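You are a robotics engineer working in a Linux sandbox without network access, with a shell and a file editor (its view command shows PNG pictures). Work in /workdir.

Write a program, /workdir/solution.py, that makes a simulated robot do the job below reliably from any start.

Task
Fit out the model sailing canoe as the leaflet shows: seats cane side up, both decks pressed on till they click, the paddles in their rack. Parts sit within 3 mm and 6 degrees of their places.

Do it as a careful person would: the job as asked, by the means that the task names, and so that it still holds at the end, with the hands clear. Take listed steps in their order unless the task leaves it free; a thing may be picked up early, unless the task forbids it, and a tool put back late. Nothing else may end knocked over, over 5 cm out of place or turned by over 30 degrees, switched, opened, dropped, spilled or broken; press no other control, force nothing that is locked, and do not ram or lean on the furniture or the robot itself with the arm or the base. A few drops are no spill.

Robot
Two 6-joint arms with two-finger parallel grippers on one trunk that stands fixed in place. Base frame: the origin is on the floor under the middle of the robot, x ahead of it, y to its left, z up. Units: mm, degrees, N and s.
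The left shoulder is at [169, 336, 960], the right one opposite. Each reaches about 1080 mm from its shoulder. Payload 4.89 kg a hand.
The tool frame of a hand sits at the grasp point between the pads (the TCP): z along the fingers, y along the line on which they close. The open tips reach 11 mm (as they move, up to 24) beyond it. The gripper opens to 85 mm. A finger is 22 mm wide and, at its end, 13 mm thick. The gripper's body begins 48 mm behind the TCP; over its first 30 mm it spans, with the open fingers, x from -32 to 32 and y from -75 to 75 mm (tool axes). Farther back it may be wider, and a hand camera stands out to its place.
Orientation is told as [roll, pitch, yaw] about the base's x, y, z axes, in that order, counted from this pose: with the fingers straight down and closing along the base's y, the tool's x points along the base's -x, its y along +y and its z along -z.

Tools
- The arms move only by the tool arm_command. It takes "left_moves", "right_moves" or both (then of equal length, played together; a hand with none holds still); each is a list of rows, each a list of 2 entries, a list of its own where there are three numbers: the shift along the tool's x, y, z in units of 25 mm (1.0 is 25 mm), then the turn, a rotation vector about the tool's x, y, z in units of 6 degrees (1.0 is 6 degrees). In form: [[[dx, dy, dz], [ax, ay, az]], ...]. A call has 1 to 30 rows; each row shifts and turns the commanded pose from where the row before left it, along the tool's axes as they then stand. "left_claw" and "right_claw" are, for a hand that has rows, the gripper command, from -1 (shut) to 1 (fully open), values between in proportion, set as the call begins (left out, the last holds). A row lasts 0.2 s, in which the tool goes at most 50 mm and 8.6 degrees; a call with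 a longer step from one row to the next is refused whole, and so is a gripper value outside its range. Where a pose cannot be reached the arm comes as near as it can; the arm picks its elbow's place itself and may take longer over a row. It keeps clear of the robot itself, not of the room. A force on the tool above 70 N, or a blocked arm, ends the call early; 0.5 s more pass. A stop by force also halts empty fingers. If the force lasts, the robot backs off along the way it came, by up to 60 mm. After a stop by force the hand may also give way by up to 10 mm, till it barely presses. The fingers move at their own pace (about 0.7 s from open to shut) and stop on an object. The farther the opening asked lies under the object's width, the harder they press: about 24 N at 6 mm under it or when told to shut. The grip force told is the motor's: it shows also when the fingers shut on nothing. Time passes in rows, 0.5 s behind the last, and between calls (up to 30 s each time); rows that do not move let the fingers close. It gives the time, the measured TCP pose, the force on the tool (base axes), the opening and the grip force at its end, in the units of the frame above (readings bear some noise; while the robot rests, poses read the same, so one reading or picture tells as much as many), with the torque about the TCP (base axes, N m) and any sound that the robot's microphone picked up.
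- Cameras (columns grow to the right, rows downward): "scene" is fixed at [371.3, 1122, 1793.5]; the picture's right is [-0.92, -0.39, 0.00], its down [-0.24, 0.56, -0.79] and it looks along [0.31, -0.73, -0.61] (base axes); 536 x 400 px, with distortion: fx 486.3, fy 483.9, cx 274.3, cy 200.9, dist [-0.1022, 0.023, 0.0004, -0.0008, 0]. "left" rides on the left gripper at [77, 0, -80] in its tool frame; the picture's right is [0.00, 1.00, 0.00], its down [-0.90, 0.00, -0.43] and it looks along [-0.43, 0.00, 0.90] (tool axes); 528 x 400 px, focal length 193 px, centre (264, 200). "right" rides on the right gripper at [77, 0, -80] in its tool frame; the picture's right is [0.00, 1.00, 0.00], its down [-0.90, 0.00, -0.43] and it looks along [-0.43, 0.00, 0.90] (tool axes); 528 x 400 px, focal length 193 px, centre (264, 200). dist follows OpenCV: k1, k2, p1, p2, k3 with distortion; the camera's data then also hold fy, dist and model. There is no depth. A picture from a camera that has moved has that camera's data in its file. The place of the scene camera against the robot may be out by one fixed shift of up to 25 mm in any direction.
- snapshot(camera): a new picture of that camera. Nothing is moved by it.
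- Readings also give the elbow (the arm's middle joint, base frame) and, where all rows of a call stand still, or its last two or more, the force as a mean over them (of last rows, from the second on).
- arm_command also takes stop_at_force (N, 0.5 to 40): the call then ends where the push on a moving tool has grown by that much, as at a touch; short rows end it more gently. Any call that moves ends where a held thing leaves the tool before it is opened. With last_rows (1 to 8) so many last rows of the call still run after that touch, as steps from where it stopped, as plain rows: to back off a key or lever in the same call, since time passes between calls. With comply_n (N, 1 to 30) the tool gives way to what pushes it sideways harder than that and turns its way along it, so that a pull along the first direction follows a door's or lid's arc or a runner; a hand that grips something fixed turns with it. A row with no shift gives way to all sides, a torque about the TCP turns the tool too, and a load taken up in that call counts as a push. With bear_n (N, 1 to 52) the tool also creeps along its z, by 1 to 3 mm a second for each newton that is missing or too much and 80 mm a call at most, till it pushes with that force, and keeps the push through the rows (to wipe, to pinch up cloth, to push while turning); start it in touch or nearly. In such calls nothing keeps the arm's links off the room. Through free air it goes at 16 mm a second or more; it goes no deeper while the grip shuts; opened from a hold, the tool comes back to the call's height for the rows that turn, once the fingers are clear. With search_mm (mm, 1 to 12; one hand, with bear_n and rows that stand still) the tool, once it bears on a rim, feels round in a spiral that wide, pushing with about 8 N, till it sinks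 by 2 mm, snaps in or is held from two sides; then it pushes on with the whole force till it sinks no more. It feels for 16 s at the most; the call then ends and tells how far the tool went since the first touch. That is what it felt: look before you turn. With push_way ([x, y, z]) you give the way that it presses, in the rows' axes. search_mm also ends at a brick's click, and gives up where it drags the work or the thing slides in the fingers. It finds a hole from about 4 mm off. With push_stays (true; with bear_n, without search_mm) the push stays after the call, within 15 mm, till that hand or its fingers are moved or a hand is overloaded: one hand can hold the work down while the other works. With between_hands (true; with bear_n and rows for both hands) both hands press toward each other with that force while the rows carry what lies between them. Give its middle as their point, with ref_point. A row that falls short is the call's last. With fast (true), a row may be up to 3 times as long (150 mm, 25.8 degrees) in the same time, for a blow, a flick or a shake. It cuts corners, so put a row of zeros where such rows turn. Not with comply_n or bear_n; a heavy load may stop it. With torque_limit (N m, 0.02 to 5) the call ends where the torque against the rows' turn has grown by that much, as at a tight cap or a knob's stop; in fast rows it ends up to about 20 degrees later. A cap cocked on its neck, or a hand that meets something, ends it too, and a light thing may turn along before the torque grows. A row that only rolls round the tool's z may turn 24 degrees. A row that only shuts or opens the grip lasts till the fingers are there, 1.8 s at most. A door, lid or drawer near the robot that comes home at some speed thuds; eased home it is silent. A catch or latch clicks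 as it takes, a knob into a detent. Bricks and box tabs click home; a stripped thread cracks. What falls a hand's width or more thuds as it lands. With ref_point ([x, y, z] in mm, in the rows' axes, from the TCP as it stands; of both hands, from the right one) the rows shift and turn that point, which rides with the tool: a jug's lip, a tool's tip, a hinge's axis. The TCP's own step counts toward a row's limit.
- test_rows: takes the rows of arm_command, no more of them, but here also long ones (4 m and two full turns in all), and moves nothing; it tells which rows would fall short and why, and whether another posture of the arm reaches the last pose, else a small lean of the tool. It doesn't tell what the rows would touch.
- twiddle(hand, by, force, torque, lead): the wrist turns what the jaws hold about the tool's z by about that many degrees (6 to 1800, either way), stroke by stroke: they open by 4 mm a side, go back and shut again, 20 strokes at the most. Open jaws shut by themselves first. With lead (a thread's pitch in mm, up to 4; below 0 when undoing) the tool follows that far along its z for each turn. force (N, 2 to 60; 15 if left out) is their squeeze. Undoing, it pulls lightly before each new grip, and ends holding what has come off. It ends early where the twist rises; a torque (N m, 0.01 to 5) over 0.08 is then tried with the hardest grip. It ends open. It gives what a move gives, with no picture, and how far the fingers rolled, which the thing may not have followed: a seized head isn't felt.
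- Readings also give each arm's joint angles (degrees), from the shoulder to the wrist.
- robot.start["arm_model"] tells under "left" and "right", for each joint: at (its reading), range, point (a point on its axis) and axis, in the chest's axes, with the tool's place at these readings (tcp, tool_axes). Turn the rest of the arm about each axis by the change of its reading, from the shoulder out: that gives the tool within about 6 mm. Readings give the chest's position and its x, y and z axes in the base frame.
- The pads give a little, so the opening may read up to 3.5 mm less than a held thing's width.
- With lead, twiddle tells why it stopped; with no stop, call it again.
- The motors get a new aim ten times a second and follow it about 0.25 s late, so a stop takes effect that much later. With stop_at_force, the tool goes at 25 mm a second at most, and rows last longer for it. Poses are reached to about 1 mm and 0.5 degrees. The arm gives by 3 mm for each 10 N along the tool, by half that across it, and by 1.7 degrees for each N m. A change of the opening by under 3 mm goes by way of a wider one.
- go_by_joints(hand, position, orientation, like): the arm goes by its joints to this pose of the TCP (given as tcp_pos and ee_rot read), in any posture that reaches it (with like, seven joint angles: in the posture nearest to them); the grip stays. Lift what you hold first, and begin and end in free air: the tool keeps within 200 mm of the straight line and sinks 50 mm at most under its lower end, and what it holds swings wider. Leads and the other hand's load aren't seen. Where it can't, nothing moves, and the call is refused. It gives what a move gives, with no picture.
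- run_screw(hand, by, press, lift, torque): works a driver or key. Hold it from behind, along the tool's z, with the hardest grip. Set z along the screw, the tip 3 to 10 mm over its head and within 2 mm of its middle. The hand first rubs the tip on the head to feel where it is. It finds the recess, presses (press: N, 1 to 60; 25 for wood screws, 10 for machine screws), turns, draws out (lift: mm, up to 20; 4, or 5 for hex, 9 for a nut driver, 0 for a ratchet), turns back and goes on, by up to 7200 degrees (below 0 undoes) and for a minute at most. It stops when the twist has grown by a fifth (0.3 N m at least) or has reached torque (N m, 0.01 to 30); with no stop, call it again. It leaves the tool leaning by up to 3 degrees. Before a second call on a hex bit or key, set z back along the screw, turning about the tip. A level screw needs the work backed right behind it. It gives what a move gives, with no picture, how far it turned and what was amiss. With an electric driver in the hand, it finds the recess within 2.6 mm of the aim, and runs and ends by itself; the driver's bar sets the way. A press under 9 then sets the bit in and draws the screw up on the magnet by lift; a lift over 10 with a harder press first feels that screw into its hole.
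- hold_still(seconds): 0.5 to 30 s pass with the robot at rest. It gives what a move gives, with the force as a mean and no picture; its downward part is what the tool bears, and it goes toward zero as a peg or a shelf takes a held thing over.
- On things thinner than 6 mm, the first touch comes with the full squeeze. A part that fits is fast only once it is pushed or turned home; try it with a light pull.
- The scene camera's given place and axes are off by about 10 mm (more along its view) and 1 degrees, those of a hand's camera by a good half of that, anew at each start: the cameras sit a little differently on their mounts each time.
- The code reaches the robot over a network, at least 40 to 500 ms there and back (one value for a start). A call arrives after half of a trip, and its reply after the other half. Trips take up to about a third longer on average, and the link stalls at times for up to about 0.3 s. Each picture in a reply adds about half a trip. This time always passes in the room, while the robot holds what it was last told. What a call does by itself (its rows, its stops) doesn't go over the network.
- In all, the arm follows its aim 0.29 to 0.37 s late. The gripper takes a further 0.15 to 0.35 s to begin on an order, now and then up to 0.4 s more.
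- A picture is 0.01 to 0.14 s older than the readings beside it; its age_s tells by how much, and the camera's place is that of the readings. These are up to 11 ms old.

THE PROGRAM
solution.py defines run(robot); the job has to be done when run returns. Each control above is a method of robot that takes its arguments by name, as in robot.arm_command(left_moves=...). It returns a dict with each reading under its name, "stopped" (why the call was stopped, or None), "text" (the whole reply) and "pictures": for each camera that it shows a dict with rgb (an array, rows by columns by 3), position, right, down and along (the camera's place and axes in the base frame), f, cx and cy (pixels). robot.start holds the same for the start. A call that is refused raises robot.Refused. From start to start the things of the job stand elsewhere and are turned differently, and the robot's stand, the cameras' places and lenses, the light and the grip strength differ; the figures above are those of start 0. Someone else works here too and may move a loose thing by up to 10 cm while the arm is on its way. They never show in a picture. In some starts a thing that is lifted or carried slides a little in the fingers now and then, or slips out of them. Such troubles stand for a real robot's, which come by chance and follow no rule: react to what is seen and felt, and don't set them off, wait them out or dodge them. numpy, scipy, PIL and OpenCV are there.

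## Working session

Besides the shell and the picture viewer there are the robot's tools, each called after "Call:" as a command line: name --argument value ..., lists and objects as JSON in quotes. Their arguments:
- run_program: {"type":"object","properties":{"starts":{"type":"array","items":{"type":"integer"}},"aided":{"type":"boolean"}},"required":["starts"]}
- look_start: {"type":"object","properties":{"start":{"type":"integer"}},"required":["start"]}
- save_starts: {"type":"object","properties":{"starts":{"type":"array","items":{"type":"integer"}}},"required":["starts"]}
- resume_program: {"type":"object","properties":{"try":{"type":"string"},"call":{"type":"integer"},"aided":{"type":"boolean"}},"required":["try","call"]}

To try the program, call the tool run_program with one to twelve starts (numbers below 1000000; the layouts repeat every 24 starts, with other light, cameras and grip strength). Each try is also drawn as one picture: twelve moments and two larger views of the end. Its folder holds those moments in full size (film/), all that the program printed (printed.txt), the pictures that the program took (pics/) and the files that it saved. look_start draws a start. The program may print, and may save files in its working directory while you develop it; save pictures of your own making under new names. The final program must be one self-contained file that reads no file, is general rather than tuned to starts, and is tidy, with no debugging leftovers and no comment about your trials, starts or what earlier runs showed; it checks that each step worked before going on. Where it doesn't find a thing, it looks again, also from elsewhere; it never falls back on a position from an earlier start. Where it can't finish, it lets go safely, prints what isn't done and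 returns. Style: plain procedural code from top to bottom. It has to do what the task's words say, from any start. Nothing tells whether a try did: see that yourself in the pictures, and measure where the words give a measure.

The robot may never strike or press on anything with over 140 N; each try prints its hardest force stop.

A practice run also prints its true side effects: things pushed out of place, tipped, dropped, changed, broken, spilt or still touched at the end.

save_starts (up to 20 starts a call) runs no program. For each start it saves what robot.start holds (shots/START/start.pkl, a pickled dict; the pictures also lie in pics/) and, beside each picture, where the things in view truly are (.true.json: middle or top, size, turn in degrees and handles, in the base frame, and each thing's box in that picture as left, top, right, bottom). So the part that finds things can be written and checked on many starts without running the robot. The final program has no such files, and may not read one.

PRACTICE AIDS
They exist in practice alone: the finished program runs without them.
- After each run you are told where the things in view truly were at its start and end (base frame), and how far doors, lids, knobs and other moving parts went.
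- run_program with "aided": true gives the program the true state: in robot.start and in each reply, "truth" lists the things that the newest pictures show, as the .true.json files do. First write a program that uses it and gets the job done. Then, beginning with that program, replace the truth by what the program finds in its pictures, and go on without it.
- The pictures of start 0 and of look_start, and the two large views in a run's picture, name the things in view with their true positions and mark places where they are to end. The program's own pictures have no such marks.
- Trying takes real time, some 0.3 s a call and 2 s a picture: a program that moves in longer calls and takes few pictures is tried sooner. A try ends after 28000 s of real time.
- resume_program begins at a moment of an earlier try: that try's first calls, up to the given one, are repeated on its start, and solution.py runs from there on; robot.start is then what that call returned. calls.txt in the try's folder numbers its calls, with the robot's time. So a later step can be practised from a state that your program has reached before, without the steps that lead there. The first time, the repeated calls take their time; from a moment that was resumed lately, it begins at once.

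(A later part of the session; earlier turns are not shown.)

```bash
cd /workdir && cat src/f_planning.py src/g_job.py; cat dev/wrap.py
```

```text
# ---------------------------------------------------------------- choosing grips

HOVER = 32.0
PITCHES = (0, -12, 12, -24, 24, -36, 36, -48, 48)


def handles(world, name):
    """Where a part can be taken: frames that close along y with the hand toward z, each with the part's width,
    the places along x and heights that the finger tips may have, and what it costs to use it."""
    size = np.ptp(world["shapes"][name]["corners"], axis=0)
    if name in PLANKS:
        places, heights = np.linspace(-1, 1, 9) * min(size[0] / 2 - 9, 52), (-1.5, 1.3, 2.6, 4.0)
        found = [(shift(z=-size[2] / 2) @ turn("z", angle), size[1], places, heights, 0) for angle in (0, 180)]
        return found + [(shift(z=-size[2] / 2) @ turn("z", angle), size[0], (-5, 0, 5), heights, 2)
                        for angle in (90, 270) if size[0] < 80]
    if name in DECKS:
        return [(shift(z=10) @ turn("z", angle), 15.7, (0,), (0,), 0.3 * (angle % 90 > 0)) for angle in range(0, 360, 15)]
    if name in PADDLES:
        return [(shift(z=117) @ turn("z", angle), 18 if angle % 180 else 8, (0,), (0, 4), 0) for angle in range(0, 360, 90)]
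    height, width = (171, 8) if name == "mast" else (62.5, 6)
    return [(shift(z=height) @ turn("z", angle), width, (0,), (0,), 0.5 * abs(np.cos(np.radians(angle)))) for angle in range(0, 360, 15)]


def grips_of(world, name, rolls=(0,)):
    """All grips on a part: the tool's poses in the part's frame, and rows of width, opening and cost."""
    poses, rows = [], []
    for frame, width, places, heights, cost in handles(world, name):
        for pitch, roll, play in itertools.product(PITCHES, rolls, (12, 6)):
            opening, tip = min(width + play, 85), finger_tip(width)
            tool = turn("x", roll) @ turn("y", pitch) @ FINGERS_DOWN
            anchor = moved(tool, (11 * np.clip(-pitch / 45, -1, 1), 0, tip))
            bottom = moved(tool, box((-11, 11), (-opening / 2 - 7, opening / 2 + 7), (tip, tip)))[:, 2].min()
            higher_tip = (opening / 2 + 7 + width / 2) * np.sin(np.radians(abs(roll)))
            for place, height in itertools.product(places, [height for height in heights if height + higher_tip < 6.5]):
                poses.append(frame @ shift(place - anchor[0], -anchor[1], height - bottom) @ tool)
                rows.append((width, opening, cost + (pitch / 36) ** 2 + abs(roll) / 4 + abs(place) / 25
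                             + max(height, 0) ** 2 / 8 + (play < 12) - 0.2 * (height < 0)))
    return np.array(poses), np.array(rows)


def crowding(pose, width, opening, scene):
    """What it costs that the hand comes near the obstacles, at a grip and on the way down to it."""
    room = 8.0
    for where, gap in ((pose, opening), (pose, width), (rising(pose, HOVER / 2), opening), (rising(pose, HOVER), opening)):
        room = hand_room(where, gap, scene, room=room)
        if room < 0.9:
            return np.inf
    return 4 / room - 0.5


def rising(poses, rise):
    """Tool poses moved upward, but so that the pads stay in their planes."""
    closing = poses[..., :3, 1]
    way = (0, 0, 1) - closing * closing[..., 2:]
    result = poses.copy()
    result[..., :3, 3] += rise * way / way[..., 2:]
    return result


def choose_grip(world, name, start, goals, depth, rolls=(0,)):
    """The best way to take a part from start to one of the goals, where it sinks in by depth; None if there is none."""
    grips, rows = grips_of(world, name, rolls)
    coarse, points = obstacles(world, [name]), obstacles(world, [name], "cloud")[0].T
    itself = obstacles_of(moved(start, world["shapes"][name]["cloud"]))
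    picks, options = start @ grips, []

    @functools.lru_cache(maxsize=None)
    def scene_at(x, y):
        return obstacles_of(points[np.hypot(points[:, 0] - x, points[:, 1] - y) < 100 + 1.5 * (points[:, 2] - world["table"])])

    @functools.lru_cache(maxsize=None)
    def cost_at_start(index):
        width, opening, _ = rows[index]
        if hand_room(picks[index], opening, itself, room=1.0) < 0.9:
            return np.inf
        return crowding(picks[index], width, opening, scene_at(*start[:2, 3]))

    def further_cost(choice):
        hand, index, goal = choice
        width, opening, _ = rows[index]
        if cost_at_start(index) == np.inf:
            return np.inf
        poses = np.array([picks[index], goal @ grips[index]])
        if arm_room(world, hand, np.vstack([poses, rising(poses, HOVER)]), coarse).min() < 8:
            return np.inf
        return cost_at_start(index) + crowding(poses[1], width, min(width + 8, opening), scene_at(*goal[:2, 3]))

    def over_table(poses):
        heights = np.zeros(len(poses))
        for width, opening in np.unique(rows[:, :2], axis=0):
            same = (rows[:, :2] == (width, opening)).all(1)
            heights[same] = np.minimum(lowest(poses[same], width), lowest(poses[same], opening))
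        return heights - world["table"]

    for hand in SIDES:
        taking = rows[:, 2] + (strain(world, hand, picks) + strain(world, hand, rising(picks, HOVER))) / 2
        taking[over_table(picks) < 0.7] = np.inf
        for goal in goals if np.isfinite(taking).any() else []:
            places = goal @ grips
            costs = (taking + (strain(world, hand, places) + strain(world, hand, shift(z=depth + 25) @ places)) / 2
                     + np.maximum(1 - over_table(places), 0) / 3)
            options += [(costs[index], (hand, index, goal)) for index in np.flatnonzero(np.isfinite(costs))]
    choice, cost = cheapest(options, further_cost)
    return choice and {"hand": choice[0], "grip": grips[choice[1]], "width": rows[choice[1], 0],
                       "opening": rows[choice[1], 1], "goal": choice[2], "cost": cost}


def plan_fitting(world, name, start):
    return choose_grip(world, name, start, goals_of(world, name), PLACES[name][2])


def free_spots(world, name):
    """Poses in which a flat part would lie on the table beside the hull with room all round, the handiest first."""
    shape, hull = world["shapes"][name], world["poses"]["hull"]
    x, y, yaw = np.array(list(itertools.product(range(0, 281, 20), range(-340, 341, 20), range(0, 360, 30)))).T
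    spots = poses_of(np.c_[x, y, 0 * x, 0 * x, 0 * x, yaw]) @ FINGERS_DOWN
    spots[:, :3, 3] += (*hull[:2, 3], world["table"] - shape["corners"][:, 2].min())
    outlines = thinned(shape["cloud"][:, :2], 14) @ spots[:, :2, :2].transpose(0, 2, 1) + spots[:, None, :2, 3]
    rooms = cKDTree(obstacles(world, [name])[0][:2].T).query(outlines, distance_upper_bound=50)[0].min(1).clip(1, 50)
    costs = np.where(rooms > 25, np.abs(x - 150) / 100 + np.abs(y) / 150 + 60 / rooms, np.inf)
    return list(best_distinct(spots, -costs, 36, 70, 20))


def plan_shifting(world, name):
    """A way to lay a flat part on a free spot from which it can be fitted; None if there is none."""
    spots = free_spots(world, name) if name not in IN_BLOCK else []
    for rolls in ((0,), (-4, 4, -8, 8)):
        left = spots
        while left:
            plan = choose_grip(world, name, world["poses"][name], left[:12], 0, rolls)
            if plan and plan_fitting(world, name, plan["goal"]):
                return plan
            left = [spot for spot in left if spot is not plan["goal"]] if plan else left[12:]
    return None


def lying_on(world, name):
    """The loose part that lies on this one, or None."""
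    corners = world["shapes"][name]["corners"]
    low, high = corners.min(0), corners.max(0)
    for other in PLANKS + DECKS:
        if other in world["poses"] and other not in (name, *world["fitted"]):
            points = moved(inverse(world["poses"][name]) @ world["poses"][other], world["shapes"][other]["cloud"])
            if ((points > (low[0] + 2, low[1] + 2, high[2])) & (points < high + (-2, -2, 8))).all(1).any():
                return other
    return None


# ---------------------------------------------------------------- moving parts

SLIGHTLY = np.array([1, 1, 0.4, 0.5, 0.5, 1.5])
JUST_TAKEN = np.array([1.0, 0.5, 0.5, 0.7, 1.0, 0.7])
CARRIED = np.array([0.3, 0.2, 0.2, 0.15, 0.25, 0.2])
ALONG_PADS = np.array([1, 0, 1, 0, 1, 0])
SLID = np.array([4, 0.3, 4, 0.4, 7, 0.6])


def still_held(world):
    """Whether the fingers still close on the part; if not, it is no longer known where it is."""
    held = world["held"]
    if held and gap_of(world, held["hand"]) < held["width"] - 2.5:
        world["poses"].pop(held["name"], None)
        world["held"] = None
    return world["held"] is not None


def measure_grip(world, spread):
    """Looks how the held part sits in the fingers. Returns the picture."""
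    held = world["held"]
    view, name = look(world, held["hand"]), held["name"]
    pads, evidence = view["tool"] @ shift(z=finger_tip(view["gap"]) - 5), evidence_for(world, name, [view])
    found = refined(world, name, world["poses"][name], [view], evidence, spread, pads)
    seeds = scattered(world, np.tile(world["poses"][name], (400, 1, 1)), SLID, pads)
    slid = search(world, name, seeds, [view], evidence, SLID / 2, pads, keep=(5, 3))
    world["poses"][name] = slid[0] if merit(slid) > merit(found) + 0.2 else found[0]
    held["pose"] = inverse(view["tool"]) @ world["poses"][name]
    return view


def let_go(world):
    """Opens the fingers a little and lifts them off the part."""
    held, world["held"] = world["held"], None
    tool = tool_of(world, held["hand"])
    world["poses"][held["name"]] = tool @ held["pose"]
    command(world, held["hand"], [STILL] * 4, min(held["width"] + 8, held["opening"]))
    glide(world, held["hand"], rising(tool, HOVER), 4)


def take(world, name, plan, views):
    """Grips a part as planned and lifts it. Returns whether it is held."""
    hand = plan["hand"]
    if not travel(world, hand, rising(world["poses"][name] @ plan["grip"], HOVER), plan["opening"]):
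        return False
    view = look(world, hand)
    if merit(refined(world, name, world["poses"][name], [view], evidence_for(world, name, [view]), SLIGHTLY)) < 0.55:
        return False
    pose = world["poses"][name] = fit_edges(world, name, world["poses"][name], [*views, view], SLIGHTLY, reaches=(3, 2, 2))[0]
    target = pose @ plan["grip"]
    target[2, 3] += max(0, world["table"] + 1 - lowest(target[None], plan["width"])[0])
    glide(world, hand, rising(target, HOVER - 8))
    if not glide(world, hand, target, 3, stop_at_force=4):
        glide(world, hand, rising(target, HOVER))
        return False
    left_over = difference(inverse(tool_of(world, hand)) @ target, np.eye(4)) * ALONG_PADS
    command(world, hand, [STILL] * 4, 0)
    world["held"] = {"name": name, "hand": hand, "pose": nudged(np.eye(4), left_over) @ inverse(target) @ pose,
                     "width": plan["width"], "opening": plan["opening"], "from": pose}
    world["put in"].discard(name)
    if abs(gap_of(world, hand) - plan["width"]) > 2.5 or not glide(world, hand, rising(target, HOVER), 4, stop_at_force=10):
        if still_held(world):
            let_go(world)
        else:
            glide(world, hand, rising(target, HOVER), gap=plan["opening"])
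        return False
    measure_grip(world, JUST_TAKEN)
    return still_held(world)


def set_down(world, goal):
    """Lowers the held part to a pose on the table, or as near to it as the fingers allow, and lets go."""
    held = world["held"]
    target = goal @ inverse(held["pose"])
    target[2, 3] += max(0, world["table"] + 1 - lowest(target[None], held["width"], load_of(world, held["hand"]))[0])
    travel(world, held["hand"], rising(target, HOVER))
    if still_held(world):
        glide(world, held["hand"], target, 2.5, stop_at_force=3)
    if still_held(world):
        let_go(world)


def aim(world, place):
    """Looks at the held part and at what it goes on. Returns the tool's pose with the part in its place, or None."""
    view, support = measure_grip(world, CARRIED), PLACES[world["held"]["name"]][0]
    seen, met = fit_edges(world, support, world["poses"][support], [view], [0.4, 0.4, 0.15, 0.03, 0.03, 0.1], reaches=(3, 2, 2))
    return seen @ place @ inverse(world["held"]["pose"]) if met > 0.25 else None


def press_home(world, seat):
    """Lowers the held part till it bears, and feels for its place if it stays up. Returns whether it went home."""
    hand, name = world["held"]["hand"], world["held"]["name"]
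    rows = int(12 + PLACES[name][2] / 2.5)
    for force, count, options in ((3, rows, {}), (5, 5, {"search_mm": 2}), (12 if name in DECKS else 4, rows, {})):
        clicked = bear_down(world, hand, force, count, **options)
        if not still_held(world):
            return False
        if clicked if name in DECKS else tool_of(world, hand)[2, 3] < seat[2, 3] + 1.3:
            return True
    return False


def insert(world, goal):
    """Carries the held part to its place and sets it in. Returns whether it went home."""
    held = world["held"]
    hand, (support, _, depth) = held["hand"], PLACES[held["name"]]
    place = inverse(world["poses"][support]) @ goal
    for _ in range(3):
        seat = world["poses"][support] @ place @ inverse(held["pose"])
        if not travel(world, hand, shift(z=depth + 22) @ seat) or not still_held(world):
            break
        for height in (depth + 4, depth + 2.5):
            seat = aim(world, place)
            if seat is None or not glide(world, hand, shift(z=height) @ seat, stop_at_force=4) or not still_held(world):
                break
        else:
            settle(world, hand, shift(z=height) @ seat, held["pose"][:3, 3])
            if press_home(world, seat):
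                world["put in"].add(held["name"])
                let_go(world)
                return True
        if not still_held(world):
            break
        if seat is None:
            survey(world)
        else:
            glide(world, hand, shift(z=depth + 22) @ seat, 3, stop_at_force=10)
    if still_held(world):
        set_down(world, held["from"])
    return False


# ---------------------------------------------------------------- the job

def fit_part(world, name):
    """Brings a part to its place, by way of a free spot if it can't be gripped well where it lies."""
    for _ in range(8):
        views = locate(world, name)
        if not views:
            break
        if in_place(world, name, world["poses"][name]):
            world["fitted"].append(name)
            return True
        part = lying_on(world, name) or name
        plan = plan_fitting(world, name, world["poses"][name]) if part == name else None
        if plan:
            if take(world, name, plan, views):
                insert(world, plan["goal"])
            continue
        views = views if part == name else locate(world, part)
        plan = views and plan_shifting(world, part)
        if plan and take(world, part, plan, views):
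            set_down(world, plan["goal"])
    return False


def check_canoe(world):
    """Looks the canoe over; a part that no longer seems to be in its place doesn't count as fitted."""
    views = close_views(world, "hull")
    for name in list(world["fitted"]):
        pose, met, _ = find_seated(world, name, views)
        if met < 0.3 or not in_place(world, name, pose):
            world["fitted"].remove(name)


def run(robot):
    world = {"robot": robot, "reading": robot.start, "chest": np.array(robot.start["chest position"]), "table": TABLE_HEIGHT,
             "random": np.random.default_rng(0), "shapes": build_shapes(), "mount": {hand: np.eye(4) for hand in SIDES},
             "poses": {}, "held": None, "put in": set(), "fitted": []}
    world["commanded"] = {hand: tool_of(world, hand) for hand in SIDES}
    survey(world)
    if "hull" in world["poses"] and all(fit_part(world, name) for name in PLACES):
        check_canoe(world)
        all(name in world["fitted"] or fit_part(world, name) for name in PLACES)
    for hand in SIDES:
        travel(world, hand, parking(hand))
    missing = [name for name in PLACES if name not in world["fitted"]]
    print("Not fitted: " + ", ".join(missing) if missing else "The canoe is fitted out.")


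# ================= development only
import pickle as _pk, time as _time
np.set_printoptions(precision=1, suppress=True, linewidth=200)
_D = {"n": 0, "t0": _time.time(), "w": None, "truth": None}
_F = open("log.txt", "w")
def _log(*a):
    w = _D["w"]
    print("[%4.0f %4.0f p%d]" % (w["reading"]["time"] if w else 0, _time.time() - _D["t0"], _D["n"]), *a, file=_F, flush=True)
def _wrap(name, after):
    f = globals()[name]
    def g(world, *a, **k):
        _D["w"] = world
        before = {"poses": dict(world["poses"]), "held": world["held"] and dict(world["held"])}
        r = f(world, *a, **k)
        after(world, r, before, *a, **k)
        return r
    globals()[name] = g
def _look(w, v, b, hand):
    v["id"] = _D["n"]
    _pk.dump({"view": {k: (np.uint8(x) if k == "rgb" else x) for k, x in v.items() if k not in ("paints", "free")},
              "world": {k: x for k, x in w.items() if k not in ("robot", "shapes", "reading", "random")}}, open("v%03d.pkl" % _D["n"], "wb"))
    _D["n"] += 1
_wrap("look", _look)
def _cmd(w, r, b, hand, rows, gap=None, **k):
    R = w["reading"]
    extra = [l for l in R["text"].split("\n") if l and not l.startswith(("left_", "right_", "chest", "time", "left joints", "right joints"))]
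    if extra: _log("   !", hand, [x for x in k if x != "push_way"], extra, "gap", R[hand + "_finger_gap"], R[hand + "_tcp_pos"])
_wrap("command", _cmd)
_wrap("find_near", lambda w, r, b, n, p, v: _log("near", n, r[0][:3, 3], "hd %.0f tilt %.0f" % (heading(r[0]), np.degrees(np.arccos(min(1, r[0][2, 2])))), "moved %.1f/%.1f" % apart(r[0], p), "met %.2f col %.2f" % r[1:], [x.get("id") for x in v][:4]))
_wrap("find_hull", lambda w, r, b, v: _log("hull", r, r and (w["poses"]["hull"][:3, 3], round(heading(w["poses"]["hull"]), 2)), [difference(m, np.eye(4)) for m in w["mount"].values()]))
_wrap("survey", lambda w, r, b: _log("survey: missing", [n for n in w["shapes"] if n not in w["poses"]]))
_wrap("travel", lambda w, r, b, h, t, g=None: r or _log("** travel failed", h, t[:3, 3], tool_of(w, h)[:3, 3]))
_wrap("find_seated", lambda w, r, b, n, v: _log("seated", n, min((difference(r[0], g) for g in goals_of(w, n)), key=lambda d: abs(d[5])), "met %.2f col %.2f" % r[1:], [x.get("id") for x in v]))
def _plan(w, r, b, n, *a):
    _log("plan", n, r and (r["hand"], "cost %.1f w %.0f open %.0f" % (r["cost"], r["width"], r["opening"]), state_of(w, r["hand"], w["poses"][n] @ r["grip"]), "to", state_of(w, r["hand"], r["goal"] @ r["grip"])))
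_wrap("plan_fitting", _plan); _wrap("plan_shifting", _plan)
_wrap("take", lambda w, r, b, n, p, v: _log("take" if r else "** take failed", n, "gap", gap_of(w, p["hand"])))
def _grip(w, v, b, spread):
    n = w["held"]["name"]; p = w["poses"][n]
    _, met, col = refined(w, n, p, [v], evidence_for(w, n, [v]), CARRIED / 5)
    _log("   grip", n, "change", difference(w["held"]["pose"], b["held"]["pose"]), "met %.2f col %.2f" % (met, col), "gap", v["gap"])
_wrap("measure_grip", _grip)
def _aim(w, r, b, place):
    s = PLACES[w["held"]["name"]][0]
    _D["seat"] = r
    _log("   aim", None if r is None else difference(r, w["poses"][s] @ place @ inverse(w["held"]["pose"])))
_wrap("aim", _aim)
_wrap("bear_down", lambda w, r, b, h, f, n, **k: _log("   bear", f, k, "off", difference(tool_of(w, h), _D["seat"]), "F", w["reading"].get(h + "_mean force") or w["reading"][h + "_ft_force"], "click" * r))
_wrap("insert", lambda w, r, b, g: _log("insert" if r else "** insert failed"))
def _inp(w, r, b, n, p):
    if n in w["put in"] and not r: _log("** not in place", n, min((difference(p, g) for g in goals_of(w, n)), key=lambda d: abs(d[5])))
_wrap("in_place", _inp)
_wrap("fit_part", lambda w, r, b, n: _log("=====" if r else "** FAILED", n, __import__("resource").getrusage(0).ru_maxrss // 1024, "MB"))
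```

```bash
cd /workdir && cat dev/lib.py; echo ------; cat dev/s10.py; echo -----; cat dev/s12.py; echo ----; cat dev/k4.py; echo ---; cat dev/k6.py; echo ---; cat dev/k8.py; echo; cat dev/lg.sh; cat dev/p2.py; ls runs
```

```text
import glob,pickle,sys,time,os
for _f in sorted(glob.glob('/workdir/src/[a-y]_*.py')): exec(compile(open(_f).read(),_f,'exec'))
np.set_printoptions(precision=2,suppress=True,linewidth=200)
def rpyT(p,r):
    T=np.eye(4);T[:3,:3]=Rotation.from_euler('xyz',r,degrees=True).as_matrix()@np.diag([-1.,1,-1]);T[:3,3]=p;return T
def loadv(f,world=None):
    d=pickle.load(open(f,'rb'));p=d['pic'];r=d['r'];h=d['h']
    told=np.eye(4);told[:3,:3]=Rotation.from_matrix(np.stack([p['right'],p['down'],p['along']],1)).as_matrix();told[:3,3]=p['position']
    v=dict(hand=h,rgb=np.float32(p['rgb']),told=told,tool=rpyT(r[h+'_tcp_pos'],r[h+'_ee_rot']),gap=r[h+'_finger_gap'],f=p['f'],centre=np.array([p['cx']-.5,p['cy']-.5]),name=f,truth=d.get('truth'))
    v['paints']=paint_maps(v['rgb']);v['free']=clear_of_hand(v,world['mount'][h] if world else np.eye(4))
    return v
def draw(world,v,things,sc=2,crop=None,match=None):
    im=cv2.resize(np.uint8(v['rgb'])[...,::-1],None,fx=sc,fy=sc,interpolation=cv2.INTER_CUBIC)
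    im=np.ascontiguousarray(im);allp=[]
    for n,T in things.items():
        e,o=visible_edges(world,v,n,T)
        px=project(world,v,moved(T,e[:,:3]))[0];allp.append(project(world,v,moved(T,world['shapes'][n]['corners']))[0])
        for (x,y),oo in zip((px+.5)*sc-.5,o): cv2.circle(im,(int(x*16),int(y*16)),10 if sc>2 else 4,(255,0,255) if oo else (255,255,0),-1,cv2.LINE_AA,4)
    if crop:
        c=(np.vstack(allp).min(0)+np.vstack(allp).max(0))/2 if isinstance(crop,int) else crop[1:]
        r=crop if isinstance(crop,int) else crop[0]
        im=cv2.getRectSubPix(im,(int(r*sc),int(r*sc)),(float(round(c[0]*sc)+.5),float(round(c[1]*sc)+.5)))
    return im
def tile(ims,cols):
    h=max(i.shape[0] for i in ims)+4;w=max(i.shape[1] for i in ims)+4
    W=np.zeros((h*((len(ims)+cols-1)//cols),w*cols,3),np.uint8)
    for k,i in enumerate(ims): W[h*(k//cols):h*(k//cols)+i.shape[0],w*(k%cols):w*(k%cols)+i.shape[1]]=i
    return W
def label(im,t): cv2.putText(im,str(t),(3,14),0,0.5,(0,255,255),1);return im
def truth(s): return pickle.load(open('/workdir/data/%d/truth.pk'%s,'rb'))
def edge_report(recs,shape,groups=None):
    """recs: (edges, outline, offset, weight, lever in the model's frame). Prints how each edge should move."""
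    e,o,off,w,lv=[np.concatenate([r[i] for r in recs]) for i in range(5)]
    ids=e[:,14].astype(int) if groups is None else groups(e)
    for k in np.unique(ids):
      for oo in (True,False):
        m=(ids==k)&(w>0.06)&(o==oo)
        if m.sum()<25: continue
        d=np.zeros(3)
        for sc in (1,.7,.5,.5):
            W=w[m]/(1+((off[m]-lv[m]@d)/sc)**2);A=lv[m].T*W
            d=np.linalg.solve(A@lv[m]+np.eye(3)*W.sum()*0.003,A@off[m])
        r=off[m]-lv[m]@d
        print(k,'out' if oo else 'cre','at',e[m,:3].mean(0).round(1),'n',m.sum(),'frac %.2f'%(m.sum()/((ids==k)&(o==oo)).sum()),'move',d,'bias %.2f mad %.2f w %.2f'%(np.median(off[m]),np.median(np.abs(r)),w[m].mean()))
TN={'short seat':'short seat','long seat':'long seat','yoke':'carrying yoke','mast thwart':'mast thwart','floor board':'floor board','bow deck':'bow deck','stern deck':'stern deck','rest':'parts rest','block':'parts block','leaflet':'canoe leaflet','hull':'canoe hull'}
def true_poses(s):
    T=truth(s);P={}
    for n,k in TN.items():
        if k not in T: continue
        t=T[k];c=t['centre'];y=t['yaw']
        if n=='hull': P[n]=shift(c[0]-24,c[1],740)
        elif n in('rest','block'): P[n]=shift(c[0],c[1],740)@turn('z',y)
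        elif n=='leaflet': P[n]=shift(c[0],c[1],740)@turn('z',y+90)
        elif 'deck' in n: P[n]=shift(c[0],c[1],c[2]-12)@turn('z',y+180*('stern' in n))@shift(-2)
        elif n=='floor board': P[n]=shift(*c)@turn('z',y)
        else: P[n]=shift(*c)@turn('z',y+90)
    if 'block' in P:
        for n,T_ in IN_BLOCK.items(): P[n]=P['block']@T_
    return P
_SH=None
def shapes():
    global _SH
    if _SH is None:
        key=hash_src=open('/workdir/src/a_geometry.py').read()+open('/workdir/src/b_models.py').read()
        try:
            k,_SH=pickle.load(open('/tmp/shapes.pkl','rb'));assert k==key
        except Exception:
            _SH=build_shapes();pickle.dump((key,_SH),open('/tmp/shapes.pkl','wb'))
    return _SH
def calworld(s):
    T,m=pickle.load(open('/workdir/dev/cal.pkl','rb'))[s]
    return dict(shapes=shapes(),poses={'hull':T},mount=m,random=np.random.default_rng(0),table=T[2,3],held=None,fitted=[],**{'put in':set()})
def views(s,w,pat='s??'): return [loadv(f,w) for f in sorted(glob.glob('/workdir/data/%d/%s.pkl'%(s,pat)))]
def symdiff(n,A,B):
    c=[np.eye(4)]
    if n in PLANKS or n in('rest','block') or 'paddle' in n: c.append(turn('z',180))
    return min((apart(A@k,B) for k in c),key=lambda a:a[1])
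def rv(run,k):
    """view k of a run, with its world"""
    d=pickle.load(open(glob.glob('/workdir/runs/%03d_*/v%03d.pkl'%(run,k))[0] if isinstance(run,int) else '%s/v%03d.pkl'%(run,k),'rb'));v=d['view'];w=d['world']
    w.update(shapes=shapes(),random=np.random.default_rng(0))
    v['rgb']=np.float32(v['rgb']);v['paints']=paint_maps(v['rgb']);v['free']=clear_of_hand(v,w['mount'][v['hand']])
    return w,v
------
from lib import *
from s3 import episodes
def slopes(v):
    g=cv2.GaussianBlur(np.log(v['rgb']+12),(0,0),0.8)
    gx,gy=cv2.Sobel(g,-1,1,0),cv2.Sobel(g,-1,0,1)
    # doubled angle, saturated
    a,b=(gx*gx-gy*gy).sum(2),(2*gx*gy).sum(2);m=np.hypot(a,b)
    return np.dstack([a,b])/(m+float(os.environ.get('K',0.1)))[...,None]
def marks(w,v,n,T):
    sh=w['shapes'][n];mask=np.zeros(v['free'].shape,np.uint8);px=project(w,v,moved(T,sh['corners']))[0]
    for s in sh['solids']: cv2.fillConvexPoly(mask,cv2.convexHull(px[s].round().astype(np.int32)),1)
    S=slopes(v);ok=(mask*cv2.erode(v['free'],np.ones((3,3)))>0)&(np.linalg.norm(S,axis=2)>0.3)
    pix=np.argwhere(ok)[:,::-1];cam=camera_of(w,v)
    c=moved(T,sh['cloud']);c=c[~hidden_by(sh,T,cam[:3,3],c)];p,l=project(w,v,c)
    z=l[cKDTree(p).query(pix)[1],2:]
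    return moved(inverse(T)@cam,np.c_[(pix-v['centre'])/v['f']*z,z]),S[ok]
def score(w,v,S,poses,pts,ref):
    P=np.einsum('nij,kj->nki',poses[:,:3,:3],pts)+poses[:,None,:3,3]
    return (sample(S,project(w,v,P)[0])*ref).sum((1,2))/(ref*ref).sum()
if __name__=='__main__':
  for d in sorted(glob.glob('/workdir/runs/019_start*')):
    for ks in episodes(d):
        if len(ks)<3: continue
        w0,v0=rv(d,ks[0]);n=w0['held']['name'];G=pickle.load(open(d+'/v%03d.pkl'%ks[1],'rb'))['world']['held']['pose']
        T=v0['tool']@G;pts,ref=marks(w0,v0,n,T);o=[]
        pts,ref=pts[::max(1,len(pts)//500)],ref[::max(1,len(pts)//500)]
        pads=v0['tool']@shift(z=finger_tip(v0['gap'])-5)
        P=scattered(w0,np.tile(T,(3000,1,1)),np.array([4,0,4,0,6,0])*1.,pads);P[0]=T
        for k in ks[1:3]:
            w,v=rv(d,k);s=score(w0,v0,slopes(v),P,pts,ref)
            c=w0['shapes'][n]['corners'];disp=np.linalg.norm((P[:,:3,:3]-T[:3,:3])@c.T+(P[:,:3,3:]-T[:3,3:]),axis=1).max(1)
            o.append('s0 %.2f best>3 %.2f  det(>3) %.2f det(2-5) %.2f'%(s[0],s[disp>3].max(),(s[disp>3]*1.1<s[0]).mean(),(s[(disp>2)&(disp<5)]*1.1<s[0]).mean()))
        print(d[-2:],n[:9].ljust(9),ks[0],len(pts),*o,sep=' | ')
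-----
from s10 import *
for d in sorted(glob.glob('/workdir/runs/019_start*')):
    for ks in episodes(d):
        if len(ks)<3: continue
        w0,v0=rv(d,ks[0]);n=w0['held']['name'];G=pickle.load(open(d+'/v%03d.pkl'%ks[1],'rb'))['world']['held']['pose']
        T=v0['tool']@G;pts,ref=marks(w0,v0,n,T);o=[]
        pts,ref=pts[::max(1,len(pts)//400)],ref[::max(1,len(pts)//400)]
        pads=v0['tool']@shift(z=finger_tip(v0['gap'])-5)
        for k in ks[1:3]:
            w,v=rv(d,k);S=slopes(v);best=np.zeros(3);R=w0['random']
            def f(st):
                P=np.tile(np.eye(4),(len(st),1,1));P[:,0,3],P[:,2,3]=st[:,0],st[:,1];P[:,:3,:3]=Rotation.from_euler('y',st[:,2:],degrees=True).as_matrix()
                return score(w0,v0,S,pads@P@inverse(pads)@T,pts,ref)
            for sc,N in((3,1500),(1,300),(.5,200),(.25,100),(.12,100)):
                st=best+R.normal(size=(N,3))*sc*np.array([1,1,1.]);st[0]=best
                best=st[(f(st)-0.003*np.abs(st).sum(1)).argmax()]
            s=f(np.array([[0,0,0.],best]))
            o.append('%.2f>%.2f %s'%(*s,best.round(1)))
        print(d[-2:],n[:9].ljust(9),ks[0],'down',(-v0['tool'][2,:3]).round(1),*o,sep=' | ')
----
# overview + first close views of a run against the truth: k4.py run [starts]
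from k1 import *
import lib,re
from multiprocessing import Pool
cv2.setNumThreads(1);shapes();PP=pickle.load(open('poses.pkl','rb'));run=int(sys.argv[1])
def recal(w,s,run):
    if os.path.exists('/tmp/cal_%d.pkl'%run):
        p,m=pickle.load(open('/tmp/cal_%d.pkl'%run,'rb'))[s]
    else:
        W=pickle.load(open('/workdir/runs/%03d_start%d/v016.pkl'%(run,s),'rb'))['world'];p,m=W['poses']['hull'],W['mount']
    w['poses']['hull'],w['mount'],w['table']=p,m,p[2,3]
def gv(w,d,k):
    v=pickle.load(open(d+'/v%03d.pkl'%k,'rb'))['view'];v['rgb']=np.float32(v['rgb']);v['paints']=paint_maps(v['rgb']);v['free']=clear_of_hand(v,w['mount'][v['hand']]);return v
def err(n,A,B):
    c=[np.eye(4)]+[turn('z',180)]*(n in PLANKS or n in('rest','block') or 'paddle' in n)
    A=min((A@k for k in c),key=lambda a:apart(a,B)[1]);return difference(inverse(B)@A,np.eye(4))
def one(s):
    d='/workdir/runs/%03d_start%d'%(run,s);w,V=fresh(d,8);recal(w,s,run);P=dict(PP[s%24]);o=[];Q={}
    f1=lib.find_near
    def g(w,n,*v): r=f1(w,n,*v);Q[n]=r[1:];return r
    lib.find_near=g;lib.find_things(w,V);lib.find_near=f1
    for n in P:
        if n=='hull': continue
        if n not in w['poses']: o.append('  **%s missing %s'%(n,np.round(Q.get(n,0),2)));continue
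        e=symdiff(n,w['poses'][n],P[n])
        if e[0]>3+3*(n=='leaflet') or e[1]>6 or n in PLANKS+DECKS and sum(Q[n])<1.2: o.append('  far %s %s %s'%(n,err(n,w['poses'][n],P[n]).round(1),np.round(Q.get(n,0),2)))
    done=set();L=open(d+'/log.txt').read().split('\n')
    for i,l in enumerate(L):
        m=re.search(r'p(\d+)\] near ([a-z ]+) \[.*\[(\d+), (\d+)\]$',l)
        if m and m[2] not in done and m[2] in w['poses']:
            n=m[2];done.add(n);k=int(m[4]);W=pickle.load(open(d+'/v%03d.pkl'%k,'rb'))['world']
            if apart(W['poses'][n],P[n])[0]>25: continue
            for f in W['fitted']: w['poses'].pop(f,None)
            C=[gv(w,d,int(m[3])),gv(w,d,k)];r=find_near(w,n,w['poses'][n],C);w['poses'][n]=r[0]
            t='  %-11s %s %.2f %.2f'%(n,err(n,r[0],P[n]).round(1),*r[1:])
            if os.path.exists(d+'/v%03d.pkl'%(k+2)):
                H=pickle.load(open(d+'/v%03d.pkl'%(k+2),'rb'))['world']['held']
                if H and H['name']==n:
                    v=gv(w,d,k+1);h=refined(w,n,r[0],[v],evidence_for(w,n,[v]),SLIGHTLY);a=fit_edges(w,n,r[0],C+[v],SLIGHTLY,reaches=(3,2,2))[0]
                    t+=' hover %s %.2f %.2f all %s'%(err(n,h[0],P[n])[:3].round(1),*h[1:],err(n,a,P[n])[:3].round(1))
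            o.append(t)
    return '%d\n'%s+'\n'.join(o)
if __name__=='__main__':
  with Pool(2) as p:
    for r in p.imap(one,list(map(int,sys.argv[2:])) or [int(d.split('start')[1]) for d in sorted(glob.glob('/workdir/runs/%03d_start*'%run))]): print(r)
---
from k4 import *
def one(s):
    d='/workdir/runs/%03d_start%d'%(run,s);w,V=fresh(d,0);recal(w,s,run);P=dict(PP[s%24]);o=[];R=np.random.default_rng(s)
    done=set();L=open(d+'/log.txt').read().split('\n')
    for i,l in enumerate(L):
        m=re.search(r'p(\d+)\] near ([a-z ]+) \[.*\[(\d+), (\d+)\]$',l)
        if m and m[2] not in done:
            n=m[2];done.add(n);k=int(m[4]);W=pickle.load(open(d+'/v%03d.pkl'%k,'rb'))['world']
            if apart(W['poses'][n],P[n])[0]>25: continue
            w['poses']={**W['poses'],'hull':w['poses']['hull']};w['fitted']=W['fitted']
            C=[gv(w,d,int(m[3])),gv(w,d,k)];r=find_near(w,n,w['poses'][n],C);T=r[0];w['poses'][n]=T
            if r[1]<.4: continue
            neg=[]
            for t in range(5):
                a=R.uniform(0,6.3);q=find_near(w,n,shift(*R.uniform(25,90)*np.array([np.cos(a),np.sin(a)]))@T,C)
                if apart(q[0],T)[0]>5: neg.append('%.2f/%.2f'%q[1:])
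            t='%d %-11s true %.2f/%.2f neg %s'%(s,n,*r[1:],' '.join(neg))
            if os.path.exists(d+'/v%03d.pkl'%(k+2)):
                H=pickle.load(open(d+'/v%03d.pkl'%(k+2),'rb'))['world']['held']
                if H and H['name']==n:
                    v=gv(w,d,k+1);e=evidence_for(w,n,[v])
                    t+=' | hover '+' '.join('%.2f/%.2f'%refined(w,n,T@shift(*x),[v],e,SLIGHTLY)[1:] for x in ((0,0),(8,0),(-15,0),(0,8)))
            o.append(t)
    return '\n'.join(o)
with Pool(2) as p:
    for r in p.imap(one,[25,31,33,34,29]): print(r)
---
from k4 import *
import collections
def one(s):
    d='/workdir/runs/%03d_start%d'%(run,s);w,V=fresh(d,0);recal(w,s,run);o=[];H0=w['poses']['hull']
    L=open(d+'/log.txt').read().split('\n')
    for i,l in enumerate(L):
        m=re.search(r'p(\d+)\] seated ([a-z ]+) \[.*\[(\d+), (\d+).*\]$',l)
        if m and ('=====' in L[i+1] or m[2] in IN_BLOCK):
            n=m[2];k=int(m[4]);W=pickle.load(open(d+'/v%03d.pkl'%k,'rb'))['world']
            w['poses']={**W['poses'],'hull':H0};w['fitted']=W['fitted']
            C=[gv(w,d,int(m[3])),gv(w,d,k)];H,hm=fit_edges(w,'hull',H0,C,[1,1,1,.01,.01,.1],reaches=(3,2,2));w['poses']['hull']=H
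            r0=find_seated(w,n,C)
            g=min(goals_of(w,n),key=lambda g:apart(g,r0[0])[1]);r=refined(w,n,r0[0],C,evidence_for(w,n,C),[1,1,1,2,2,2])
            o.append((n,s,difference(inverse(H)@r[0],inverse(H)@g),r[1:],difference(inverse(H)@r0[0],inverse(H)@g),difference(H,H0)[:3],hm))
    return o
with Pool(2) as p: R=sum(p.map(one,[25,28,29,31,33,34,35]),[])
for n in PLACES:
    for r in R:
        if r[0]==n and not (n=='mast' and r[3][0]<0): print(n[:10].ljust(10),r[1],r[2].round(1),'%.2f/%.2f'%r[3],'seated',r[4].round(1),'hull',r[5].round(1),'%.2f'%r[6])

#!/bin/sh
# lg.sh run start from to : log lines between robot times, without survey detail
awk -v a=${3:-0} -v b=${4:-99999} '{t=$0; sub(/^\[ */,"",t); t=t+0; if (t>=a && t<=b) print}' /workdir/runs/$(printf %03d ${1#0})_start$2/log.txt | grep -v 'near.*\[[0-9]*, [0-9]*, [0-9]*, [0-9]*\]$' | sed -E 's/^\[ *([0-9]+) +[0-9]+ /\1 /; s/  +/ /g; s/array//g; s/np.float64//g' | cut -c1-${W:-230}
from lib import *
import lib
from multiprocessing import Pool
shapes();PP=pickle.load(open('poses.pkl','rb'))
class Fake:
    def __init__(s,st):
        s.T={h:rpyT(st[h+'_tcp_pos'],st[h+'_ee_rot']) for h in SIDES};s.g={h:85. for h in SIDES};s.rows=0;s.calls=0
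    def read(s):
        r={'stopped':None,'text':''}
        for h in SIDES:
            r[h+'_tcp_pos']=s.T[h][:3,3].tolist();r[h+'_ee_rot']=Rotation.from_matrix((s.T[h]@FINGERS_DOWN)[:3,:3]).as_euler('xyz',degrees=True);r[h+'_finger_gap']=s.g[h]
        return r
    def arm_command(s,**k):
        s.calls+=1
        for h in SIDES:
            for d,a in k.get(h+'_moves',[]):
                assert np.linalg.norm(d)<=2 and np.linalg.norm(a)*6<=8.6,(d,a)
                s.T[h]=s.T[h]@shift(*np.array(d)*25)@spin(np.array(a)*6);s.rows+=1
            if h+'_claw' in k: s.g[h]=(k[h+'_claw']+1)*42.5
        return s.read()
def one(s):
    w=calworld(s);w['poses']=dict(PP[s]);w.update(chest=np.array([0,0,960.]),held=None,fitted=[]);o=[];t=time.time()
    R=w['robot']=Fake(pickle.load(open('/workdir/shots/%d/start.pkl'%s,'rb')));w['reading']=R.read();w['commanded']=R.T.copy()
    lib.look=lambda w,h:dict(hand=h,told=tool_of(w,h)@CAMERA)
    if len(lib.overview(w))<8:o.append('**overview')
    def views(n):
        if len(lib.close_views(w,n))<2:o.append('**views '+n)
    def move(n,p,depth):
        h=p['hand'];T=w['poses'][n]@p['grip']
        if not travel(w,h,rising(T,HOVER),p['opening']): o.append('**to '+n)
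        R.T[h]=rising(T,HOVER);R.g[h]=p['width'];w['commanded']=R.T.copy();w['reading']=R.read();w['held']=dict(name=n,hand=h,pose=inverse(p['grip']))
        if not travel(w,h,shift(z=depth)@p['goal']@p['grip']): o.append('**carry '+n)
        w['held']=None;w['poses'][n]=p['goal'];R.T[h]=rising(p['goal']@p['grip'],HOVER);R.g[h]=min(p['width']+8,p['opening']);w['commanded']=R.T.copy();w['reading']=R.read()
    for n in PLACES:
        for k in range(3):
            views(n);m=lying_on(w,n) or n
            p=plan_fitting(w,n,w['poses'][n]) if m==n else None
            if p:
                move(n,p,PLACES[n][2]+22);w['fitted'].append(n)
                if p['cost']>4:o.append('%s %.1f'%(n,p['cost']))
                break
            t0=time.time();p=plan_shifting(w,m)
            if not p: o.append('**noshift '+m);break
            o.append('shift %s %.1f w%.0f (%.0fs)'%(m,p['cost'],p['width'],time.time()-t0));move(m,p,HOVER)
        w['poses'][n]=goals_of(w,n)[0];views(n)
    views('hull')
    return '%d %.0fs rows %d calls %d '%(s,time.time()-t,R.rows,R.calls)+' | '.join(o)
with Pool(2) as p:
    for r in p.imap(one,map(int,sys.argv[1:])): print(r,flush=True)
002_start1
004_start4
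005_start4
006_start4
007_start4
008_start4
009_start4
010_start4
011_start4
012_start4
013_start0
013_start1
013_start10
013_start11
013_start2
013_start3
013_start4
013_start5
013_start6
013_start7
013_start8
013_start9
014_start12
014_start13
014_start14
014_start15
014_start16
014_start17
014_start18
014_start19
014_start20
014_start21
014_start22
014_start23
015_start4
016_start4
016_start5
017_start4
017_start5
018_start4
018_start5
019_start25
019_start28
019_start29
019_start31
019_start32
019_start33
019_start34
019_start35
```

```bash
cd /workdir && W=200 dev/lg.sh 19 28 | cut -c1-200 | head -230
```

```text
83 p16] hull True (([697.5, 10.1, 740.6]), (-0.11)) [([ 0.4, 2.4, 10. , 0.6, 0.3, 0.4]), ([ 3. , -1.2, -7.7, -0.1, 0.1, -0.2])]
83 p16] survey: missing []
123 p18] near floor board [911.3 36.9 744.9] hd 87 tilt 0 moved 0.7/0.2 met 0.87 col 0.86 [16, 17]
123 p18] plan floor board ('left', 'cost 3.5 w 26 open 38', ([911.6, 41.3, 769.1, -24.2, 1.6, 86.7]), 'to', ([697.9, 14.5, 808.8, -24. , 0.3, 89.9]))
139 p20] grip floor board change [ 0.2 0.1 -0.1 -0. -0. 0. ] met 0.80 col 0.70 gap 26.0
139 p20] take floor board gap 26.0
144 p21] grip floor board change [-0.1 -0.1 -0. 0. -0. -0.1] met 0.82 col 0.59 gap 26.0
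144 p21] aim [ 0.2 0.3 -0. 0. -0. -0. ]
146 p22] grip floor board change [-0.2 0.3 0. -0. -0.1 0.1] met 0.83 col 0.59 gap 26.0
146 p22] aim [ 0.1 0.1 0. -0. -0. -0. ]
160 p22] bear 3 {} off [-0.4 -0.2 -0.4 -0.1 -0.2 0.3] F [-0.03, -0.12, 1.05] 
165 p22] insert
173 p24] seated floor board [-0.1 0. -0.2 0.2 -0. 0.4] met 0.79 col 0.59 [22, 23]
173 p24] ===== floor board 233 MB
183 p26] near short seat [830. 384. 744.3] hd -168 tilt 1 moved 0.5/1.0 met 0.82 col 0.85 [24, 25]
183 p26] plan short seat ('left', 'cost 0.2 w 26 open 38', ([830.2, 383.9, 765.3, 0.3, 0.5, 12.1]), 'to', ([698.3, 122.2, 834.6, -0. , 0.3, -0.1]))
199 p28] grip short seat change [-0.2 -0.4 0.2 0.1 0.2 -0.2] met 0.72 col 0.29 gap 26.0
199 p28] take short seat gap 26.0
204 p29] grip short seat change [-0.3 -0.8 10.9 0.3 14.3 2.1] met 0.57 col 0.45 gap 26.0
204 p29] aim [-0. -0.3 -0. -0. -0. 0. ]
207 p30] grip short seat change [17.6 -0.4 0.8 0.4 46.1 -0.1] met 0.54 col 0.77 gap 26.0
207 p30] aim [ 0.4 -0.3 0.1 -0. 0. 0. ]
216 p30] bear 3 {} off [ 0.2 0. -8.4 0.4 -0.1 0.1] F [0.02, 0.01, -0.08] 
221 p30] insert
233 p32] seated short seat [-0. -0.2 -0.8 0. 1. 0.1] met 0.56 col -0.13 [30, 31]
233 p32] near short seat [705.2 134.4 803.9] hd -155 tilt 44 moved 14.0/50.9 met 0.79 col 0.42 [30, 31]
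233 p32] ** not in place short seat [ 7.1 12.3 -9.7 10. -43.8 24.3]
233 p32] plan short seat ('left', 'cost 5.8 w 26 open 32', ([703.3, 133.4, 836.3, 8.9, -18.3, 25.6]), 'to', ([719.3, 122.1, 838.2, 0. , 24.3, -0.1]))
251 p34] grip short seat change [ 0.3 0.4 0.4 -0.1 -0.2 0.2] met 0.68 col 0.22 gap 26.2
251 p34] take short seat gap 26.2
256 p35] grip short seat change [ 0.6 0.1 0.1 -0. 0.1 0. ] met 0.63 col 0.76 gap 26.2
256 p35] aim [-0.2 -0.2 -0. 0. -0. -0. ]
258 p36] grip short seat change [-0.2 -0. -0.1 0. -0. -0. ] met 0.79 col 0.70 gap 26.2
258 p36] aim [-0. -0.2 0.1 0. -0. 0. ]
264 p36] bear 3 {} off [ 0.4 0.1 0.3 -0.1 0. 0.1] F [-0.14, 0.03, 1.62] 
268 p36] insert
275 p38] seated short seat [ 0. -0.4 -0.3 -0. -0.9 0.1] met 0.76 col 0.75 [36, 37]
275 p38] ===== short seat 233 MB
286 p40] near yoke [929.7 274.4 760.8] hd -167 tilt 0 moved 0.8/0.4 met 0.76 col 0.80 [38, 39]
286 p40] plan yoke ('left', 'cost -0.0 w 14 open 26', ([929.8, 274.4, 779.5, -0.2, 0.3, 12.8]), 'to', ([698. , 10.2, 832.3, -0. , 0.3, -0.1]))
301 p42] grip yoke change [-0.3 0.3 0.2 0. 0.6 0. ] met 0.80 col 0.82 gap 14.2
301 p42] take yoke gap 14.2
307 p43] grip yoke change [-2. -0.8 7.7 -0.5 -6.7 -0.7] met 0.70 col 0.71 gap 14.2
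307 p43] aim [ 0.4 -0. -0.2 -0. -0. -0. ]
309 p44] grip yoke change [-0. 0.1 0. -0. 0. 0.1] met 0.65 col 0.63 gap 14.2
309 p44] aim [ 0.3 0.2 -0.3 -0. -0. -0. ]
322 p44] bear 3 {} off [-0.3 -0.1 -1.4 0.2 -0.2 0. ] F [-0.28, 0.18, 1.6] 
327 p44] insert
333 p46] seated yoke [ 0. 0.6 2.6 -0. -0.2 -0.1] met 0.53 col 0.49 [44, 45]
333 p46] ** not in place yoke [ 0. 0.6 2.6 -0. -0.2 -0.1]
333 p46] near yoke [699.6 10.9 815.6] hd 180 tilt 0 moved 4.1/0.5 met 0.57 col 0.52 [44, 45]
333 p46] ** not in place yoke [ 1.6 0.7 2. -0.2 0.1 -0.1]
333 p46] plan yoke ('left', 'cost -0.2 w 14 open 26', ([699.7, 10.9, 834.3, -0.3, 0.4, -0.2]), 'to', ([698. , 10.2, 832.3, -0. , 0.3, -0.1]))
348 p48] grip yoke change [ 0.4 -0. 0. 0. 0.1 -0.1] met 0.62 col 0.65 gap 14.1
348 p48] take yoke gap 14.1
350 p49] grip yoke change [-0. 0.1 0. 0. 0. -0. ] met 0.59 col 0.64 gap 14.1
350 p49] aim [ 0.4 0.1 -0.3 -0. -0. -0. ]
352 p50] grip yoke change [ 5.6 -0.6 5.1 0.1 -8.8 -0.6] met 0.68 col 0.72 gap 14.1
352 p50] aim [ 0.3 -0.1 -0.3 -0. -0. 0. ]
355 p50] ! left ['stop_at_force'] ["stopped in row 5 (left hand): the force on the tool changed by as much as was asked; the commanded pose now lies on the row's line, as far along as the tool got"] g
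359 p51] grip yoke change [-6.4 0.1 2.2 0.2 4. 0.1] met 0.75 col 0.70 gap 14.1
359 p51] aim [ 0.3 -0.2 -0.2 -0. -0. -0. ]
361 p52] grip yoke change [ 0.1 0.1 0. -0. 0. 0. ] met 0.68 col 0.66 gap 14.1
361 p52] aim [ 0.5 0.2 -0.1 0. -0. 0. ]
367 p52] bear 3 {} off [ 0.7 -0.3 -2.9 0. -0.1 -0. ] F [-0.28, -0.07, 1.46] 
371 p52] insert
378 p54] seated yoke [ 0. 0.3 3. -0. 0.1 -0.4] met 0.52 col 0.51 [52, 53]
378 p54] ** not in place yoke [ 0. 0.3 3. -0. 0.1 -0.4]
378 p54] near yoke [702. 10.4 816.2] hd 180 tilt 1 moved 6.2/0.7 met 0.56 col 0.57 [52, 53]
378 p54] ** not in place yoke [ 4. 0.2 2.6 -0.6 -0.3 -0.1]
378 p54] plan yoke ('left', 'cost -0.2 w 14 open 26', ([702. , 10.6, 834.9, -0.6, 0. , -0.2]), 'to', ([698. , 10.2, 832.3, -0. , 0.3, -0.1]))
392 p56] grip yoke change [ 0.5 0.3 0.1 0.1 0. -0.4] met 0.67 col 0.70 gap 14.0
392 p56] take yoke gap 14.0
394 p57] grip yoke change [ 0.1 -0.1 0. -0. -0. -0.1] met 0.62 col 0.62 gap 14.0
394 p57] aim [ 0.3 0.1 -0.2 -0. -0. -0. ]
397 p58] grip yoke change [ 0.1 -0. 0. 0. -0. -0. ] met 0.58 col 0.60 gap 14.0
397 p58] aim [ 0.4 0.1 -0.3 -0. -0. -0. ]
410 p58] bear 3 {} off [-0.2 -0.1 2.4 -0. 0.1 -0.1] F [-0.15, 0.1, 2.13] 
419 p58] ! left ['bear_n', 'search_mm'] ['the left tool went since the first touch: [-4.4, 0.8, -7.5]', 'stopped in row 5 (left hand): it sank and bears again, or is held from two sides; the commanded
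419 p58] bear 5 {'search_mm': 2} off [-4.5 0.9 -5. -0.1 0.3 3.2] F [-0.79, 0.58, 4.27] 
424 p58] insert
430 p60] seated yoke [ 0. 1. 1.3 -0. -2.1 0.5] met 0.44 col -0.03 [58, 59]
430 p60] near yoke [681.9 10.9 803.2] hd -175 tilt 40 moved 12.9/39.4 met 0.44 col 0.42 [58, 59]
461 p68] hull True (([697.5, 10.1, 740.6]), (-0.11)) [([ 0.4, 2.4, 10. , 0.6, 0.3, 0.4]), ([ 3. , -1.2, -7.7, -0.1, 0.1, -0.2])]
518 p76] hull True (([697.5, 10.1, 740.6]), (-0.11)) [([ 0.4, 2.4, 10. , 0.6, 0.3, 0.4]), ([ 3. , -1.2, -7.7, -0.1, 0.1, -0.2])]
518 p76] survey: missing []
555 p79] seated yoke [ 0. -0.1 0.7 0. -0.2 0.3] met 0.37 col -0.17 [76, 77, 78]
555 p79] near yoke [ 751.5 -135.8 743.1] hd -0 tilt 9 moved 1.9/0.7 met 0.78 col -0.07 [76, 77, 78]
590 p87] hull True (([697.5, 10.1, 740.6]), (-0.11)) [([ 0.4, 2.4, 10. , 0.6, 0.3, 0.4]), ([ 3. , -1.2, -7.7, -0.1, 0.1, -0.2])]
590 p87] survey: missing []
646 p91] seated yoke [-0. 0.1 -0.4 0. 1. 0.1] met 0.37 col 0.04 [87, 88, 89, 90]
646 p91] ** FAILED yoke 233 MB
```

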